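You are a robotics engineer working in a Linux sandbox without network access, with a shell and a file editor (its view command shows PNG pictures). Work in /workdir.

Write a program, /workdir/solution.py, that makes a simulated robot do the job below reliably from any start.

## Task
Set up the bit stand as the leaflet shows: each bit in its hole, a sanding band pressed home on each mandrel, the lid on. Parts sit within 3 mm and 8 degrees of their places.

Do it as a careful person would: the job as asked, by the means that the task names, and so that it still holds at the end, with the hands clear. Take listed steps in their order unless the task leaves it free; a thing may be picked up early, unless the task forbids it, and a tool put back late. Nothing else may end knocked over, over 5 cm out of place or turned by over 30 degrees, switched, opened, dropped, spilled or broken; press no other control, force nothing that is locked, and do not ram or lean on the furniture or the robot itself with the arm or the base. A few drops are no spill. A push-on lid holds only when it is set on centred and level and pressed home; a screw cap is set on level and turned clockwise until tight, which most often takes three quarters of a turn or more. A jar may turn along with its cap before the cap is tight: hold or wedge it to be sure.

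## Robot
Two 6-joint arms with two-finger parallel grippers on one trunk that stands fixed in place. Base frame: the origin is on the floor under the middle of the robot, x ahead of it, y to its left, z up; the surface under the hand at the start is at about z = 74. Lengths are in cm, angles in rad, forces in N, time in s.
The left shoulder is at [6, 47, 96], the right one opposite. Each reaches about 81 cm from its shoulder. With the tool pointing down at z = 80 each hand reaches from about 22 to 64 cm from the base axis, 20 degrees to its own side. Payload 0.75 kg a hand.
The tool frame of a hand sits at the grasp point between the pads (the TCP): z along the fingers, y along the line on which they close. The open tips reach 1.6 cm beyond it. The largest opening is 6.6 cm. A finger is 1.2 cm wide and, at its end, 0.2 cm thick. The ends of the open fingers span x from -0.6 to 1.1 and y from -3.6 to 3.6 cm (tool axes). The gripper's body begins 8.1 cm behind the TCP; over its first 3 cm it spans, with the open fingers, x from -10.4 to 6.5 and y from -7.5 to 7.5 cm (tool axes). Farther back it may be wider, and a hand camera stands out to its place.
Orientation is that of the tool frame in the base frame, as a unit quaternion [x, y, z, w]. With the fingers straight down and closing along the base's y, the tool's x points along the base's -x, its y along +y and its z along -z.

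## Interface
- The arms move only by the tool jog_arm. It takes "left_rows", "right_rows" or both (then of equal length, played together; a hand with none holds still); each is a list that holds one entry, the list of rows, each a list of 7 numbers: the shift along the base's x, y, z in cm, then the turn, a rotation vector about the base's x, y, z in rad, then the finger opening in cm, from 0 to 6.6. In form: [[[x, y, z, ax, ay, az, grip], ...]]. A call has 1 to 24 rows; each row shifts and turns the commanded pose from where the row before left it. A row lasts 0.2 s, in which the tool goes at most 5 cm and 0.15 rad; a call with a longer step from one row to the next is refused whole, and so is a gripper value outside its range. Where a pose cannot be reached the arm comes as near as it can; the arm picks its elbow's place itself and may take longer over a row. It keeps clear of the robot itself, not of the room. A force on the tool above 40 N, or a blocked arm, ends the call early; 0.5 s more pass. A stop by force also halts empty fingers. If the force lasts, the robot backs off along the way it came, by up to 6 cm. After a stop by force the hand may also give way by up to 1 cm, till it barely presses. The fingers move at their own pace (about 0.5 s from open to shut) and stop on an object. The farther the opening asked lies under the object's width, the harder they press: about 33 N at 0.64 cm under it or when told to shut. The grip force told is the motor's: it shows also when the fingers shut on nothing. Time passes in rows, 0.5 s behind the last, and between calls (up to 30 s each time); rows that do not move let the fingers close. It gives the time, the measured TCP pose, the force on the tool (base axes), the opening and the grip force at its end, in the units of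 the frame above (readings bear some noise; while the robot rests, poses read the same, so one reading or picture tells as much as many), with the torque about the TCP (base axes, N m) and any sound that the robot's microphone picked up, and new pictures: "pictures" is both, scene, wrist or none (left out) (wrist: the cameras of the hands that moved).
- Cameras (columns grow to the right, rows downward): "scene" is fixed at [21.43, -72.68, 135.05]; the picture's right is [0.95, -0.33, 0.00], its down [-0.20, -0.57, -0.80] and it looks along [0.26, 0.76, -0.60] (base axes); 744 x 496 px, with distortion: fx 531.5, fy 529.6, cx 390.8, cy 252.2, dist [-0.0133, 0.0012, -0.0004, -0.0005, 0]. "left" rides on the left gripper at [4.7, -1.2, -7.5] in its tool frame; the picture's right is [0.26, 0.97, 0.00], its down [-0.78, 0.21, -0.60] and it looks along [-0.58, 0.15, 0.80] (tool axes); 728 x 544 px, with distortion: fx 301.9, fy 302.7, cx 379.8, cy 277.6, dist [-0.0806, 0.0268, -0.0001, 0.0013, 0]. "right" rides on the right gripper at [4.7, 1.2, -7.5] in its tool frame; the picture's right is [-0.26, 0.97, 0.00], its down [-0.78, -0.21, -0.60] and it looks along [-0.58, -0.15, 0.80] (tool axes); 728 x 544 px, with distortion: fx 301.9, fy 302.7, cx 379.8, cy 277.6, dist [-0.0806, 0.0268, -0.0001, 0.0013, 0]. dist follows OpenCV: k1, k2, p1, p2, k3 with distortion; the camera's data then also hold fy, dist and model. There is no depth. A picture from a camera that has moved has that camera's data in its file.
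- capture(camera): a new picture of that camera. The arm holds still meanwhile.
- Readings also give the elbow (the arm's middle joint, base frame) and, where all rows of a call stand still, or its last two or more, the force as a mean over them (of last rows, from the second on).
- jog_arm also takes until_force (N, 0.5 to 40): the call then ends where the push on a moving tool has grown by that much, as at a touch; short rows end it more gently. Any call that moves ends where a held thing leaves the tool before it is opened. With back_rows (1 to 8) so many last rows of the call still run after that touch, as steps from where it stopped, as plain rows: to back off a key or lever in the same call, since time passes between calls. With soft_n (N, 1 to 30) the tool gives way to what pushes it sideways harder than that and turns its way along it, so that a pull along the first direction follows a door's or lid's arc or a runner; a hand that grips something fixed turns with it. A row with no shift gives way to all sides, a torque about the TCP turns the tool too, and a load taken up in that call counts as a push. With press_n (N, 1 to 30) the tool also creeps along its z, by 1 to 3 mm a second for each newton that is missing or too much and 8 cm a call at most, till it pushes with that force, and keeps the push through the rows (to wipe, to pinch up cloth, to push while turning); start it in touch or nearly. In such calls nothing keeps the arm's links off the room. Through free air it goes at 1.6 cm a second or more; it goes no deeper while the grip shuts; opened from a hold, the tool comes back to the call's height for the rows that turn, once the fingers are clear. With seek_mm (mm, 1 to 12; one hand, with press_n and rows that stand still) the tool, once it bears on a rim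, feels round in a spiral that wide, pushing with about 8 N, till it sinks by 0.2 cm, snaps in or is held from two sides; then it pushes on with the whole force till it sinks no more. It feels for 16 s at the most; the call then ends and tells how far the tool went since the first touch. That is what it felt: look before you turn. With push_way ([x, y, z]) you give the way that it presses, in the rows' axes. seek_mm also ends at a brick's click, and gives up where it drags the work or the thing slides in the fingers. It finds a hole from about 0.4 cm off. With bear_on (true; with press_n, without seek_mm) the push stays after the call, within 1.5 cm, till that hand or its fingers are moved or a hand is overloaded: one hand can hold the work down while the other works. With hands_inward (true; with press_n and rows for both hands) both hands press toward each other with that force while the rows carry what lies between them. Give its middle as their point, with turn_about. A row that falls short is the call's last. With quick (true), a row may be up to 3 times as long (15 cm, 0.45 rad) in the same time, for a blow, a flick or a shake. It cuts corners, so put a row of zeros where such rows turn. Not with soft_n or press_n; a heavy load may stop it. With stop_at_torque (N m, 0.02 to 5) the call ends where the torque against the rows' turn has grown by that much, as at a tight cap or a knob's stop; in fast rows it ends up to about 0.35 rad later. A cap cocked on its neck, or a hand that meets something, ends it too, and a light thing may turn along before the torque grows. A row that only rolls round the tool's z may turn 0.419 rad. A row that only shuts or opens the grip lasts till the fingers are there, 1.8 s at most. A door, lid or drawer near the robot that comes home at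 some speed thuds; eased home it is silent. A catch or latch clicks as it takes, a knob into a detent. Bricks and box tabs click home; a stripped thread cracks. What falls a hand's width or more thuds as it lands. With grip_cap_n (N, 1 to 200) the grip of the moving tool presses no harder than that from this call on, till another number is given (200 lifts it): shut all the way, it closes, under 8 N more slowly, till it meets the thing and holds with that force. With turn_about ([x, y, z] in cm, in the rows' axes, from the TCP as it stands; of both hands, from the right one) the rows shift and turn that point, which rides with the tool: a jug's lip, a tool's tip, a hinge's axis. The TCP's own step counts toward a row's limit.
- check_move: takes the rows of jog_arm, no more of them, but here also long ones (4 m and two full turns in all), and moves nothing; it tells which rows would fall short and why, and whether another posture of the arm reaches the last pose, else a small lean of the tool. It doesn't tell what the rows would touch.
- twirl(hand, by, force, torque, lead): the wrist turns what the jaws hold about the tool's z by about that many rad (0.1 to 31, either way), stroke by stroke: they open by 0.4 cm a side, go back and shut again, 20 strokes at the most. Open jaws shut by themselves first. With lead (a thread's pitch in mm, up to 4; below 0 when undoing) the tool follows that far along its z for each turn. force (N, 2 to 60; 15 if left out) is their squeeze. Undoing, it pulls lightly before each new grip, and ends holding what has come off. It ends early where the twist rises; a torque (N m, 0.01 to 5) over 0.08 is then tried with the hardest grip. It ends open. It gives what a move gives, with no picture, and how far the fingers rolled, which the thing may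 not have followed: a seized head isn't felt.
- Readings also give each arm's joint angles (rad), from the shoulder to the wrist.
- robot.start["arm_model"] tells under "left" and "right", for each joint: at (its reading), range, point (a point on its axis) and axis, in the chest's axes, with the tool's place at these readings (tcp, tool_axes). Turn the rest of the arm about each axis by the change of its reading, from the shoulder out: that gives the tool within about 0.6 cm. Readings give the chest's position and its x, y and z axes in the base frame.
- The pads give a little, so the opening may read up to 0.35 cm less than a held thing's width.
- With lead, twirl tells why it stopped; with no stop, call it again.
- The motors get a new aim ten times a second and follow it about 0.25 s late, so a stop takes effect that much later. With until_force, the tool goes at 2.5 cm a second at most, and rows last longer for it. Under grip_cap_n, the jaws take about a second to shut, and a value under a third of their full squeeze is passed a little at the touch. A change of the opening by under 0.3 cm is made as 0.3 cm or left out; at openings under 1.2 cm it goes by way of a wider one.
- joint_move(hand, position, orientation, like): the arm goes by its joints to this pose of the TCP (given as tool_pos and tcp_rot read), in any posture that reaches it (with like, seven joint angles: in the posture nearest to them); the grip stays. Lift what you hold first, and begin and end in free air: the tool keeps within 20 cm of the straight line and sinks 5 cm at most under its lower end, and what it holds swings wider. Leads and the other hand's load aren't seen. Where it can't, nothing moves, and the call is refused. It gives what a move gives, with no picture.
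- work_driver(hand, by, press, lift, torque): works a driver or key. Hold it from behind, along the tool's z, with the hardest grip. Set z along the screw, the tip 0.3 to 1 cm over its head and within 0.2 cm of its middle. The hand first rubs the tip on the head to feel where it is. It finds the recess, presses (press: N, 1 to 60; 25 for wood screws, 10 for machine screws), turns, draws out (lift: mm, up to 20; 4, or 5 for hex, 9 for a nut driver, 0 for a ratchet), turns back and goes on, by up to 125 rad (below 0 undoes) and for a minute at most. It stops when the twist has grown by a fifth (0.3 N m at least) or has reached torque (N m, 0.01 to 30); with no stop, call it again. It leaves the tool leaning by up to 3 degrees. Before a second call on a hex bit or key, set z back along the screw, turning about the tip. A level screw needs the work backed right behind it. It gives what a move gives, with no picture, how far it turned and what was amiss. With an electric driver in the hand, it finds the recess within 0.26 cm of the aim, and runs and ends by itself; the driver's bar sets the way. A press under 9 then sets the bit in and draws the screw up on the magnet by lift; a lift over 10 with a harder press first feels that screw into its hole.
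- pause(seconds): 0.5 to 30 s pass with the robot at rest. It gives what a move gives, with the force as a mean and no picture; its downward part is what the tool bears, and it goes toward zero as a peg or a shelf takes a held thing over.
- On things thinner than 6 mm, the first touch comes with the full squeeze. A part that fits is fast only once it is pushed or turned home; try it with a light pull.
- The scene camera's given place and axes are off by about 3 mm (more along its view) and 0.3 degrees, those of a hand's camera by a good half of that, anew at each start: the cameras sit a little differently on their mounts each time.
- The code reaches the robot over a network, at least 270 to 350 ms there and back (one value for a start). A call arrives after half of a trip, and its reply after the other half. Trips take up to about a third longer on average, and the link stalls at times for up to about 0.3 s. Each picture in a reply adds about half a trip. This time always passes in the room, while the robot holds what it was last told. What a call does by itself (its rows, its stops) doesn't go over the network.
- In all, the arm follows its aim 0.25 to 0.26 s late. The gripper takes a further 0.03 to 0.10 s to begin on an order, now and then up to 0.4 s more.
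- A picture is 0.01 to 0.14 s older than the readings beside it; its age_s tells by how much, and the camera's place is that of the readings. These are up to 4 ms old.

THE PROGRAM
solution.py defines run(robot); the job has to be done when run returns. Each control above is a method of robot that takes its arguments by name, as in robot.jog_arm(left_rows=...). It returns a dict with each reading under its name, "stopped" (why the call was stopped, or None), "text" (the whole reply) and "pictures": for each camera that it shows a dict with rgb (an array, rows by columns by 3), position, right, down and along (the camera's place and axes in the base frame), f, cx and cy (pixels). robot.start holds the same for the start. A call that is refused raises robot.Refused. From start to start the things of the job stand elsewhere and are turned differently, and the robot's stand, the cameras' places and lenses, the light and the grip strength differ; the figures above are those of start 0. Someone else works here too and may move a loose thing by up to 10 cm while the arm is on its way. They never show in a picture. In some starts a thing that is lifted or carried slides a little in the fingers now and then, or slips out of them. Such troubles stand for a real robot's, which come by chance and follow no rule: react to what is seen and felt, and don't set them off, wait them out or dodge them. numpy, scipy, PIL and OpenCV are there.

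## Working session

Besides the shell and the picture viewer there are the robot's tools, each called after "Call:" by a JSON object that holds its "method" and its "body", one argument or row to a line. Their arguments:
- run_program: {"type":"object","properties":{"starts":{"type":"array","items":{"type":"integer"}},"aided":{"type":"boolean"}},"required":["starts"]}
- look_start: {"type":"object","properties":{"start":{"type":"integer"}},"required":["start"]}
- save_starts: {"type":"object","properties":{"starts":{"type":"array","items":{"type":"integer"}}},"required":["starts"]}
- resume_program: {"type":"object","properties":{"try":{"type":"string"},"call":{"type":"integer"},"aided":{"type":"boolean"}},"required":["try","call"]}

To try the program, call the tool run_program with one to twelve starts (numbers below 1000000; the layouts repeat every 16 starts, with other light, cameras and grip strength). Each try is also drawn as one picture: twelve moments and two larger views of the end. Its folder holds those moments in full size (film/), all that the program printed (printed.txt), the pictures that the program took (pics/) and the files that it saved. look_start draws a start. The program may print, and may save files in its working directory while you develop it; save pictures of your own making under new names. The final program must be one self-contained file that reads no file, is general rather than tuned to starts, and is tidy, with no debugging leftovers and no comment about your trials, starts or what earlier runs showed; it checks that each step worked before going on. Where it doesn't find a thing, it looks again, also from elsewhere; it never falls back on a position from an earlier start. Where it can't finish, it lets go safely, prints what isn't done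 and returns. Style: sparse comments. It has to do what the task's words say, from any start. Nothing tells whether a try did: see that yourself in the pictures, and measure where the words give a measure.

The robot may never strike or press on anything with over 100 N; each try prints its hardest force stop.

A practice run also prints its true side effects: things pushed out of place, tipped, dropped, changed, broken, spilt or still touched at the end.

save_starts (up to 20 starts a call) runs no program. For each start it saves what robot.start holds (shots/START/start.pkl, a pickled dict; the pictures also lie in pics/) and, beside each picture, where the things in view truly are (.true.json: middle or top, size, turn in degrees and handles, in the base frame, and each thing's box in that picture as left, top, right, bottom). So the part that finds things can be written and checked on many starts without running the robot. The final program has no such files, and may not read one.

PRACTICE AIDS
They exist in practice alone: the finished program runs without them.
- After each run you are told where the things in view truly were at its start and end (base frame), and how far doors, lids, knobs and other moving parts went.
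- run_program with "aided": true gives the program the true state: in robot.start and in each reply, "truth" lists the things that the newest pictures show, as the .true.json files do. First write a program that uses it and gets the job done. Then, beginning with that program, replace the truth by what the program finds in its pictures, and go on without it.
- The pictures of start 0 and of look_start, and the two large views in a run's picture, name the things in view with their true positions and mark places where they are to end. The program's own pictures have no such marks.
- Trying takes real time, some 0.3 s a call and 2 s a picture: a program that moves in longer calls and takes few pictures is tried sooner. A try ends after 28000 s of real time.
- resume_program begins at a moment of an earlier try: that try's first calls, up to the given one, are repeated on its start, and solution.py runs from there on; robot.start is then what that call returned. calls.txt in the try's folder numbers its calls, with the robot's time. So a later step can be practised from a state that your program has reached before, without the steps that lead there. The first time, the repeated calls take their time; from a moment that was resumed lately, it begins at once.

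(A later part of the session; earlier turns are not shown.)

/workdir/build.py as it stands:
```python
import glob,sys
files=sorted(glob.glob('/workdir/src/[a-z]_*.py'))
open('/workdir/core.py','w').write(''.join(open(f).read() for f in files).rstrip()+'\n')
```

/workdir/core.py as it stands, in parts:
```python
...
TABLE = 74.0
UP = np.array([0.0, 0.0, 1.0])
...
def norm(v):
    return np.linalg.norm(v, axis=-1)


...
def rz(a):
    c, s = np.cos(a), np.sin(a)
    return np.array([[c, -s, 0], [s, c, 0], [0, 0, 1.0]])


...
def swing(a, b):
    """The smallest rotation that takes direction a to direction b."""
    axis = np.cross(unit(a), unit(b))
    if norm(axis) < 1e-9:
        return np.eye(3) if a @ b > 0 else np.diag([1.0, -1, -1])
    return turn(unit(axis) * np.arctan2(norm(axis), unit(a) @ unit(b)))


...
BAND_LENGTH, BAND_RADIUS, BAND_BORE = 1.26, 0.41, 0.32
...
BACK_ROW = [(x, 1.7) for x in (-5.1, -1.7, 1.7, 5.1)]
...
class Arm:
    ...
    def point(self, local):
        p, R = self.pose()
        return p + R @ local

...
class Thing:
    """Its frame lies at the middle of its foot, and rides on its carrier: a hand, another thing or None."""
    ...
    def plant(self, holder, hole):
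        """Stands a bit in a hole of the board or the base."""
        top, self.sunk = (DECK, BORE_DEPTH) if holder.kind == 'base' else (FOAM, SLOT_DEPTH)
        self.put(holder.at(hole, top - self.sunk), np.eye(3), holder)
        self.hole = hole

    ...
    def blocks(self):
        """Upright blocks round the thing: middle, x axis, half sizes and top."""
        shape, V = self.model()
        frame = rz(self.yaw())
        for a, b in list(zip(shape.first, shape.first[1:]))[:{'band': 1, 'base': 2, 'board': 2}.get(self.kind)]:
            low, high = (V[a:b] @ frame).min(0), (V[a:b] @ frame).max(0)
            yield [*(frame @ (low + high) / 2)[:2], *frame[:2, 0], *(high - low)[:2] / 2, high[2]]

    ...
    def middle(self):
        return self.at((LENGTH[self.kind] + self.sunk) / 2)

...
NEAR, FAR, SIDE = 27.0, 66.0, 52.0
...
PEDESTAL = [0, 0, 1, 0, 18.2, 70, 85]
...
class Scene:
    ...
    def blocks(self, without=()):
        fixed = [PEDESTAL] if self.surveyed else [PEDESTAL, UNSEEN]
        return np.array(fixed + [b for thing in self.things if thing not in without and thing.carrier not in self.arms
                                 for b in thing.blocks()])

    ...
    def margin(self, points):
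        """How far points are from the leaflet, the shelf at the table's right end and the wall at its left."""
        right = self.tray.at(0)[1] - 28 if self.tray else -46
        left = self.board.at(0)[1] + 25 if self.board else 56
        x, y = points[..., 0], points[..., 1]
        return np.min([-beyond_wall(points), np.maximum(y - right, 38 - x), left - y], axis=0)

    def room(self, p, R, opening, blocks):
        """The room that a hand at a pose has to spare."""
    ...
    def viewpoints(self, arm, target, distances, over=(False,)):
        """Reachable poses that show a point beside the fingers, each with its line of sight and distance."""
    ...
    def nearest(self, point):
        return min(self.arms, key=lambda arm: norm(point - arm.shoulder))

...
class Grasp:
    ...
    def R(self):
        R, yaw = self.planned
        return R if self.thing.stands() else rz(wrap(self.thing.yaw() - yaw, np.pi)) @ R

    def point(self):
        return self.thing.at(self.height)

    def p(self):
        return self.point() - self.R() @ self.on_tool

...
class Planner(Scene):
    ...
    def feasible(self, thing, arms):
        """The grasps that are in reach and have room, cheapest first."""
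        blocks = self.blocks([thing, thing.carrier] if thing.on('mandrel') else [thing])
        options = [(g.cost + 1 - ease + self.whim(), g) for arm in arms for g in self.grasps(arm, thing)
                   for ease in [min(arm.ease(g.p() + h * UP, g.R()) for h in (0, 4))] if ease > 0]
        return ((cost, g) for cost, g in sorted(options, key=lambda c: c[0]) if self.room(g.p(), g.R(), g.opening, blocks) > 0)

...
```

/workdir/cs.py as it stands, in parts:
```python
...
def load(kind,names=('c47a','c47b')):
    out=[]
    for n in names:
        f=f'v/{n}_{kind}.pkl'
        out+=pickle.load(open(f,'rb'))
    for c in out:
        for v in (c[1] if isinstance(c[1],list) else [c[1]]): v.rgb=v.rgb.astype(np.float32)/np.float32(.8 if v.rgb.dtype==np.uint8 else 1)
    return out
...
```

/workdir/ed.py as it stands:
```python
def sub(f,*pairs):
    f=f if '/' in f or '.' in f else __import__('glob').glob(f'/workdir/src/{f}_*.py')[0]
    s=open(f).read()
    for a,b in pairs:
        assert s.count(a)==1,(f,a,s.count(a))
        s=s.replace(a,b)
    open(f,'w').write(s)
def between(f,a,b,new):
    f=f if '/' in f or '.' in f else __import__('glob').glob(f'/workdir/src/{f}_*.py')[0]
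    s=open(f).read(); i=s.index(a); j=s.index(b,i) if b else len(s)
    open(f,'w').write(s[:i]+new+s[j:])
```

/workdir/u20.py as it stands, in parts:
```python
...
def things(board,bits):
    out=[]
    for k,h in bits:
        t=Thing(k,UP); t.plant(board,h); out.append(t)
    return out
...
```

View /workdir/v/a.png

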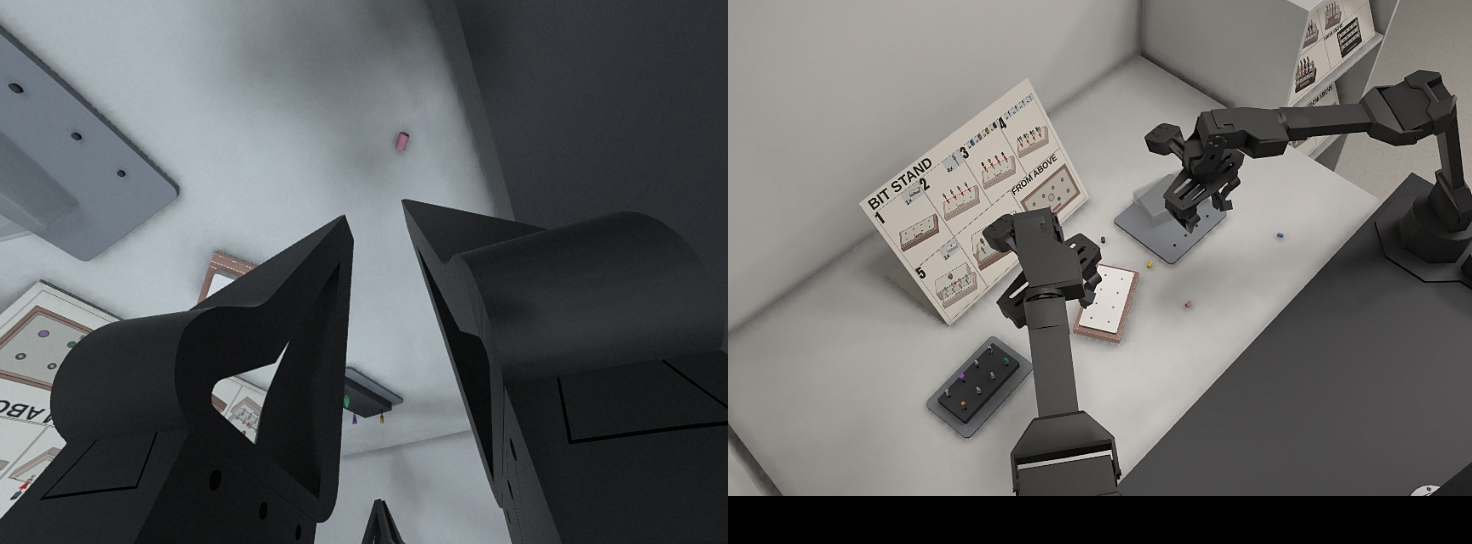

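```bash
cd /workdir && sed -n 60,90p src/a_geometry.py | grep -A8 "def stance"; cat > u45.py <<'EOF'
import pickle,sys,numpy as np,time
from core import *
import core
S,bit,at,_=pickle.load(open('runs/068_start1/w0.pkl','rb')); S.unrest=0
for t in S.things: t.tugs=0
m=Thing('mandrel',UP); m.plant(S.base,BACK_ROW[2]); S.things.append(m)
for y in (-44,-34,-22,-7,6,20):
  for x in (20,21,22,23,25,27):
    out=''
    for yaw in np.arange(0,np.pi,np.pi/12):
        ax=rz(yaw)[:,0]; b=Thing('band',np.array([x,y,TABLE+BAND_RADIUS])-ax*BAND_LENGTH/2,swing(UP,ax),None,'pink'); S.things.append(b)
        f=next(S.feasible(b,S.arms),None); S.things.remove(b)
        out+='.' if f is None else 'e' if f[1].opening>2.0 or f[1].opening==1.9 and 0 else 's' if f[1].skew else f[1].arm.side[0].upper()
    try: v=len([1 for p,R,_,_ in S.viewpoints(S.nearest(b.middle()),b.middle(),(18,21,24,28)) if S.room(p,R,2,S.blocks())>2])
    except Exception as e: v=e
    print(x,y,out,v)
EOF
time python u45.py
```

```text
def stance(azimuth, tilt, over=False):
    """Tool pointing down, leant toward an azimuth, with its camera under the fingers or over them."""
    R = rz(azimuth) @ ry(np.pi - tilt)
    return R @ rz(np.pi) if over else R


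def crosses(eye, points, planes):
    """Whether the lines of sight to points pass through a convex solid."""
    a, b = planes[:, :3] @ eye + planes[:, 3], points @ planes[:, :3].T + planes[:, 3]
20 -44 ............ 79
21 -44 ............ 85
22 -44 ............ 98
23 -44 ..s.e...ssRs 107
25 -44 sseRRRssRRRs 137
27 -44 eeeRRRRRRRRe 152
20 -34 Rss.eee..sRR 141
21 -34 Rss.eee.ssRR 158
22 -34 Rs.eeee.sRRR 177
23 -34 RsseeeessRRR 190
25 -34 RseeeeesRRRR 223
27 -34 ReeeRRRRRRRR 250
20 -22 RRRseeeeesRR 258
21 -22 RRReeeeesRRR 275
22 -22 RRReeeeesRRR 297
23 -22 RRReeeeesRRR 327
25 -22 RReeeeeeRRRR 365
27 -22 RRRRRRRRRRRR 397
20 -7 RRLseeeeesRR 369
21 -7 RRLLeeeeeRRR 385
22 -7 RRLLeeeeeRRR 405
23 -7 RRLLeeeeeRRR 434
25 -7 RRRLLLeRRRRR 480
27 -7 RRRLLLRRRRRR 507
20 6 LLLseeeeesLL 367
21 6 LLLLeeeeeRLL 392
22 6 LLLLeeeeeRLL 416
23 6 LLLLeeeeeRLL 444
25 6 LLLLLLeRRRLL 474
27 6 LLLLLLRRRRLL 500
20 20 LLLseeeeesLL 282
21 20 LLLLeeeeeeLL 310
22 20 LLLLeeeeeeLL 341
23 20 LLLLeeeeeeLL 361
25 20 LLLLLeeeeeLL 393
27 20 LLLLLLLLLLLL 429
real	1m10.725s
user	1m10.747s
sys	0m0.040s
```

```bash
cd /workdir && python - <<'EOF'
from ed import sub
sub('f',("def top_view(view, z):",'''def over_table(point):
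    """Whether a point lies over the table's free part, rather than on the robot's stand or the leaflet."""
    return PEDESTAL[4] < point[0] < FAR + (3 if abs(point[1] - 5) < 33 else 12) and abs(point[1]) < SIDE


def top_view(view, z):'''),
("NEAR, FAR, SIDE = 27.0, 66.0, 52.0\n","NEAR, FAR, SIDE = 27.0, 66.0, 52.0\nPEDESTAL = [0, 0, 1, 0, 18.2, 70, 85]\n"))
sub('g',("PEDESTAL = [0, 0, 1, 0, 18.2, 70, 85]\n",""),
("if NEAR - 3 < point[0] < FAR + 3 and abs(point[1]) < SIDE and norm(point - view.o) < 50:","if over_table(point) and norm(point - view.o) < 50:"),
("if NEAR - 4 < point[0] < FAR and self.margin(point) > 0 else ()","if over_table(point) and self.margin(point) > 0 else ()"),
("(40, 40), (58, 24), (58, 42)]","(40, 40), (58, 24), (58, 42),\n          (27, -24), (27, -4), (27, 16)]"))
EOF
python build.py
cat > u46.py <<'EOF'
import sys,glob,json,numpy as np
np.set_printoptions(precision=1,suppress=True)
for run in sys.argv[1:]:
    last=-99; out=[]
    for f in sorted(glob.glob(f'runs/{run}/pics/*_left.json'),key=lambda f:int(f.split('/')[-1].split('_')[0])):
        n=int(f.split('/')[-1].split('_')[0]); j=json.load(open(f)); R=np.array([j[k] for k in('right','down','along')]).T
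        T=R@np.array([[.26,.97,0],[-.78,.21,-.6],[-.58,.15,.8]]); p=np.array(j['position'])-T@[4.7,-1.2,-7.5]+T@[.35,0,1.55]
        if p[1]>18 and p[2]<79.3:
            if n-last>25: out.append([])
            out[-1].append((n,p,np.arccos(-T[2,2]),T[2,1])); last=n
    print(run)
    for g in out: print('  ',[x[0] for x in g],g[0][1],'T %.2f roll %.2f'%g[0][2:])
EOF
python u46.py 082_start103 082_start108 082_start109 | cut -c1-150
```

```text
082_start103
   [124, 131, 144] [47.3 33.9 79.1] T 0.28 roll 0.05
   [283, 289, 302, 310] [47.7 37.4 79.1] T 0.27 roll 0.05
   [403, 410, 420] [51.  29.7 79.2] T 0.36 roll 0.06
   [490, 501] [52.1 40.5 78.1] T 0.27 roll 0.06
   [1289] [51.6 33.3 77.7] T 0.37 roll 0.05
   [1316, 1335] [51.8 33.3 77.8] T 0.37 roll 0.06
   [1377, 1387] [52.1 33.1 77.8] T 0.35 roll 0.05
   [1485, 1494, 1503] [49.2 41.1 79.3] T 0.27 roll 0.05
   [1623, 1644, 1662, 1670] [47.5 30.2 77.7] T 0.28 roll 0.06
   [1741, 1748] [52.5 36.5 78.3] T 0.34 roll 0.05
082_start108
   [120, 128, 138] [46.9 29.9 78.6] T 0.47 roll 0.05
   [204, 211, 224] [46.9 33.5 78.8] T 0.47 roll 0.06
   [286, 293, 305] [51.1 26.5 78.6] T 0.55 roll 0.06
   [371, 378, 396] [50.4 37.3 78.5] T 0.62 roll 0.05
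   [437, 444] [50.4 37.2 78.5] T 0.62 roll 0.05
   [495, 506, 510] [50.1 35.4 78.6] T 0.81 roll 0.02
   [559, 568] [51.7 38.5 78.4] T 0.55 roll 0.05
   [596, 615, 635] [52.1 38.2 76.4] T 0.55 roll 0.05
   [697, 717, 736, 758] [51.9 36.5 78.2] T 0.47 roll -0.00
   [804] [51.8 36.  78.9] T 0.82 roll 0.02
   [863, 864, 879, 897, 917] [50.4 35.9 76.1] T 0.49 roll 0.05
   [956, 964] [50.9 36.4 77.7] T 0.67 roll -0.04
   [995, 1007, 1012, 1026, 1040] [38.3 34.2 77.6] T 0.75 roll 0.01
   [2080, 2089] [52.7 29.7 78.1] T 0.41 roll 0.01
   [2159, 2169, 2179, 2183] [47.9 38.2 78.8] T 0.47 roll 0.05
   [2252, 2259] [48.5 25.6 78.2] T 0.48 roll 0.00
   [2346, 2352, 2359] [52.  34.5 78.8] T 0.55 roll 0.06
082_start109
   [132, 140, 149] [50.1 24.6 79.1] T 0.43 roll 0.02
   [287, 293, 303] [49.8 28.3 79.1] T 0.44 roll 0.02
   [389, 397, 407] [54.5 21.4 79.3] T 0.43 roll 0.02
   [509, 515, 525] [53.9 32.4 79.3] T 0.44 roll 0.02
   [1235, 1244] [54.1 25.  77.9] T 0.51 roll 0.02
   [1301, 1309] [50.  32.1 79.3] T 0.35 roll 0.02
   [1357] [49.  32.3 77.9] T 0.52 roll 0.02
   [1389, 1401, 1421, 1438, 1442] [47.1 31.9 79.2] T 0.27 roll 0.02
   [1475, 1486, 1491] [44.2 30.5 79.2] T 0.27 roll 0.01
   [1521, 1530, 1540] [42.2 31.2 79.3] T 0.75 roll 0.01
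   [1567, 1578, 1582] [42.9 30.3 79. ] T 0.26 roll 0.00
   [1624, 1642, 1659, 1675] [41.2 31.3 76.9] T 0.28 roll 0.02
   [1729, 1744] [40.2 30.6 77.7] T 0.52 roll 0.02
   [1790, 1793] [38.2 29.8 77. ] T 0.28 roll 0.02
   [2262] [43.5 27.7 78.5] T 0.43 roll 0.01
```

```bash
cd /workdir && cat > u47.py <<'EOF'
import sys,numpy as np,cv2
tiles=[]
for a in sys.argv[1:]:
    run,ns=a.split(':')
    for n in ns.split(','):
        im=cv2.imread(f'runs/{run}/pics/{int(n):03d}_left.png')[110:330,290:470]
        im=cv2.resize((255*(im/255.)**0.6).astype(np.uint8),None,fx=1.4,fy=1.4,interpolation=cv2.INTER_CUBIC)[::-1,::-1].copy(); cv2.putText(im,f'{run[-3:]} {n}',(5,20),0,0.6,(0,0,255),2); tiles.append(im)
while len(tiles)%6: tiles.append(np.zeros_like(tiles[0]))
cv2.imwrite('v/a.png',np.vstack([np.hstack(tiles[k:k+6]) for k in range(0,len(tiles),6)]))
EOF
python u47.py 082_start108:305,371,378,396,437,444 082_start109:1235,1244,1301,1309,1357,1401 082_start103:1289,1316,1335,1377,1387,1494; sed -n '394,404p' runs/082_start108/calls.txt | tr '\n' ';'; sed -n '1307,1322p' runs/082_start109/calls.txt | tr '\n' ';'; sed -n '1333,1345p' runs/082_start103/calls.txt | tr '\n' ';'; ls runs/082_start109/pics | grep -E "^13[0-5].*png" | tr '\n' ' '
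```

```text
394 686.4 s jog_arm;395 687.3 s jog_arm;396 688.3 s jog_arm;397 689.3 s jog_arm;398 690.3 s jog_arm;399 691.6 s jog_arm;400 692.6 s jog_arm;401 693.6 s jog_arm;402 694.6 s jog_arm;403 695.6 s jog_arm;404 696.5 s jog_arm;1307 2051.0 s jog_arm;1308 2052.1 s jog_arm;1309 2056.0 s jog_arm;1310 2057.2 s jog_arm;1311 2059.5 s jog_arm;1312 2064.3 s jog_arm;1313 2065.4 s jog_arm;1314 2067.2 s jog_arm;1315 2068.2 s jog_arm;1316 2069.3 s jog_arm;1317 2070.4 s jog_arm;1318 2071.5 s jog_arm;1319 2072.7 s jog_arm;1320 2073.8 s jog_arm;1321 2074.8 s jog_arm;1322 2076.3 s jog_arm;1333 2034.3 s jog_arm;1334 2035.3 s jog_arm;1335 2036.4 s jog_arm;1336 2037.5 s jog_arm;1337 2038.6 s jog_arm;1338 2039.7 s jog_arm;1339 2041.2 s jog_arm;1340 2042.3 s jog_arm;1341 2043.4 s jog_arm;1342 2044.5 s jog_arm;1343 2045.6 s jog_arm;1344 2046.7 s jog_arm;1345 2047.7 s jog_arm;1301_left.png 1309_left.png 1329_left.png 132_left.png 1332_left.png 1334_right.png 1335_left.png 1338_left.png 1349_left.png 1357_left.png 
```

View /workdir/v/a.png

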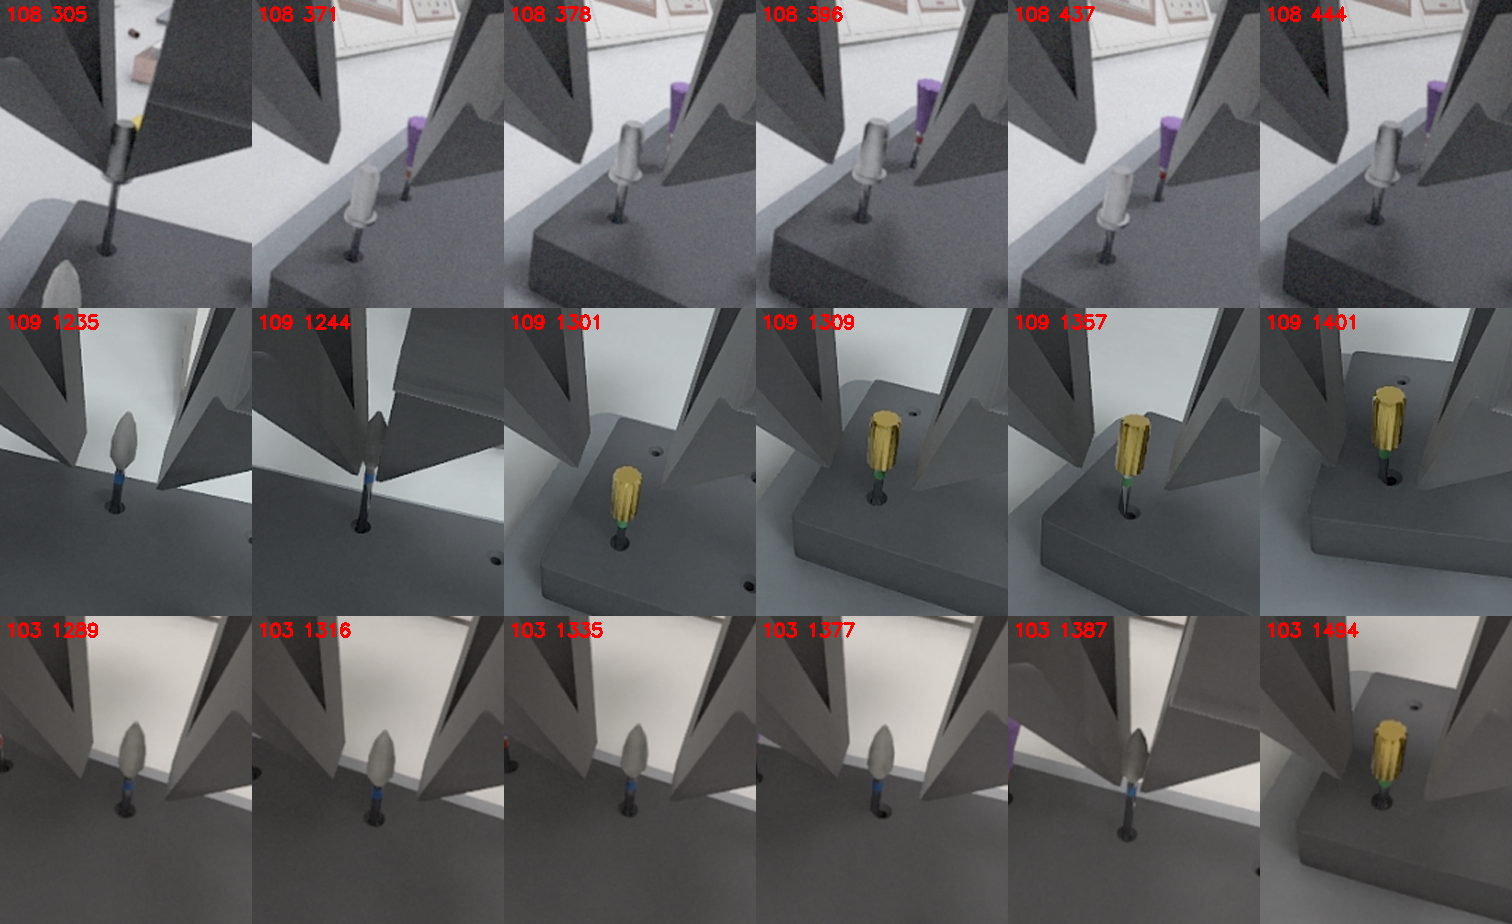

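```bash
cd /workdir && ls && wc -l src/*.py core.py solution.py && cmp solution.py cores/core082.py && diff cores/core082.py core.py
```

```text
__pycache__
build.py
cfg.json
ck.py
core.py
core_new.py
cores
cs.py
data.py
dbg.py
dev.py
dump.py
dv.py
e1.py
e2.py
e3.py
e4.py
e5.py
e6.py
e7.py
e8.py
e9.py
ed.py
exp1.py
exp10.py
exp11.py
exp12.py
exp13.py
exp14.py
exp15.py
exp16.py
exp17.py
exp18.py
exp19.py
exp2.py
exp20.py
exp21.py
exp22.py
exp23.py
exp24.py
exp25.py
exp26.py
exp27.py
exp28.py
exp29.py
exp3.py
exp30.py
exp31.py
exp4.py
exp5.py
exp6.py
exp7.py
exp8.py
exp9.py
geo.py
kin.py
mont.py
old
p1.py
p2.py
pick.py
pics
plot.py
pnp.pkl
replay.py
rr.py
runs
shots
show.py
sm.sh
solution.py
solution_safe.py
src
start0
sv.py
t1.py
t10.py
t11.py
t12.py
t13.py
t14.py
t15.py
t16.py
t2.py
t20.py
t21.py
t22.py
t23.py
t24.py
t25.py
t26.py
t27.py
t28.py
t29.py
t3.py
t30.py
t31.py
t32.py
t33.py
t34.py
t35.py
t36.py
t37.py
t38.py
t39.py
t4.py
t40.py
t41.py
t42.py
t43.py
t44.py
t45.py
t46.py
t47.py
t48.py
t49.py
t5.py
t50.py
t51.py
t52.py
t53.py
t54.py
t55.py
t56.py
t57.py
t58.py
t59.py
t6.py
t60.py
t61.py
t62.py
t63.py
t64.py
t65.py
t66.py
t67.py
t68.py
t69.py
t7.py
t70.py
t71.py
t72.py
t73.py
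t74.py
t75.py
t76.py
t77.py
t8.py
t9.py
u1.py
u10.py
u11.py
u12.py
u13.py
u14.py
u15.py
u16.py
u17.py
u18.py
u19.py
u2.py
u20.py
u21.py
u22.py
u23.py
u24.py
u25.py
u26.py
u27.py
u28.py
u29.py
u3.py
u30.py
u31.py
u32.py
u33.py
u34.py
u35.py
u36.py
u37.py
u38.py
u39.py
u4.py
u40.py
u41.py
u42.py
u43.py
u44.py
u45.py
u46.py
u47.py
u5.py
u6.py
u7.py
u8.py
u9.py
v
vis.py
wedge.py
wrapper.py
zoom.py
    89 src/a_geometry.py
   136 src/b_shapes.py
   165 src/c_view.py
   259 src/d_arm.py
   239 src/e_world.py
   225 src/f_find.py
   366 src/g_scene.py
   551 src/h_handling.py
   219 src/i_job.py
  2249 core.py
  2243 solution.py
  6741 total
891a892
> PEDESTAL = [0, 0, 1, 0, 18.2, 70, 85]
901a903,907
> def over_table(point):
>     """Whether a point lies over the table's free part, rather than on the robot's stand or the leaflet."""
>     return PEDESTAL[4] < point[0] < FAR + (3 if abs(point[1] - 5) < 33 else 12) and abs(point[1]) < SIDE
> 
> 
1111,1112c1117,1118
< SEARCH = [(42, 8), (57, 10), (42, -6), (57, -6), (40, -22), (55, -22), (40, -38), (55, -38), (40, 24), (40, 40), (58, 24), (58, 42)]
< PEDESTAL = [0, 0, 1, 0, 18.2, 70, 85]
---
> SEARCH = [(42, 8), (57, 10), (42, -6), (57, -6), (40, -22), (55, -22), (40, -38), (55, -38), (40, 24), (40, 40), (58, 24), (58, 42),
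>           (27, -24), (27, -4), (27, 16)]
1347c1353
<                 if NEAR - 3 < point[0] < FAR + 3 and abs(point[1]) < SIDE and norm(point - view.o) < 50:
---
>                 if over_table(point) and norm(point - view.o) < 50:
1363c1369
<             for way in (yaw, yaw + np.pi) if NEAR - 4 < point[0] < FAR and self.margin(point) > 0 else ():
---
>             for way in (yaw, yaw + np.pi) if over_table(point) and self.margin(point) > 0 else ():
```

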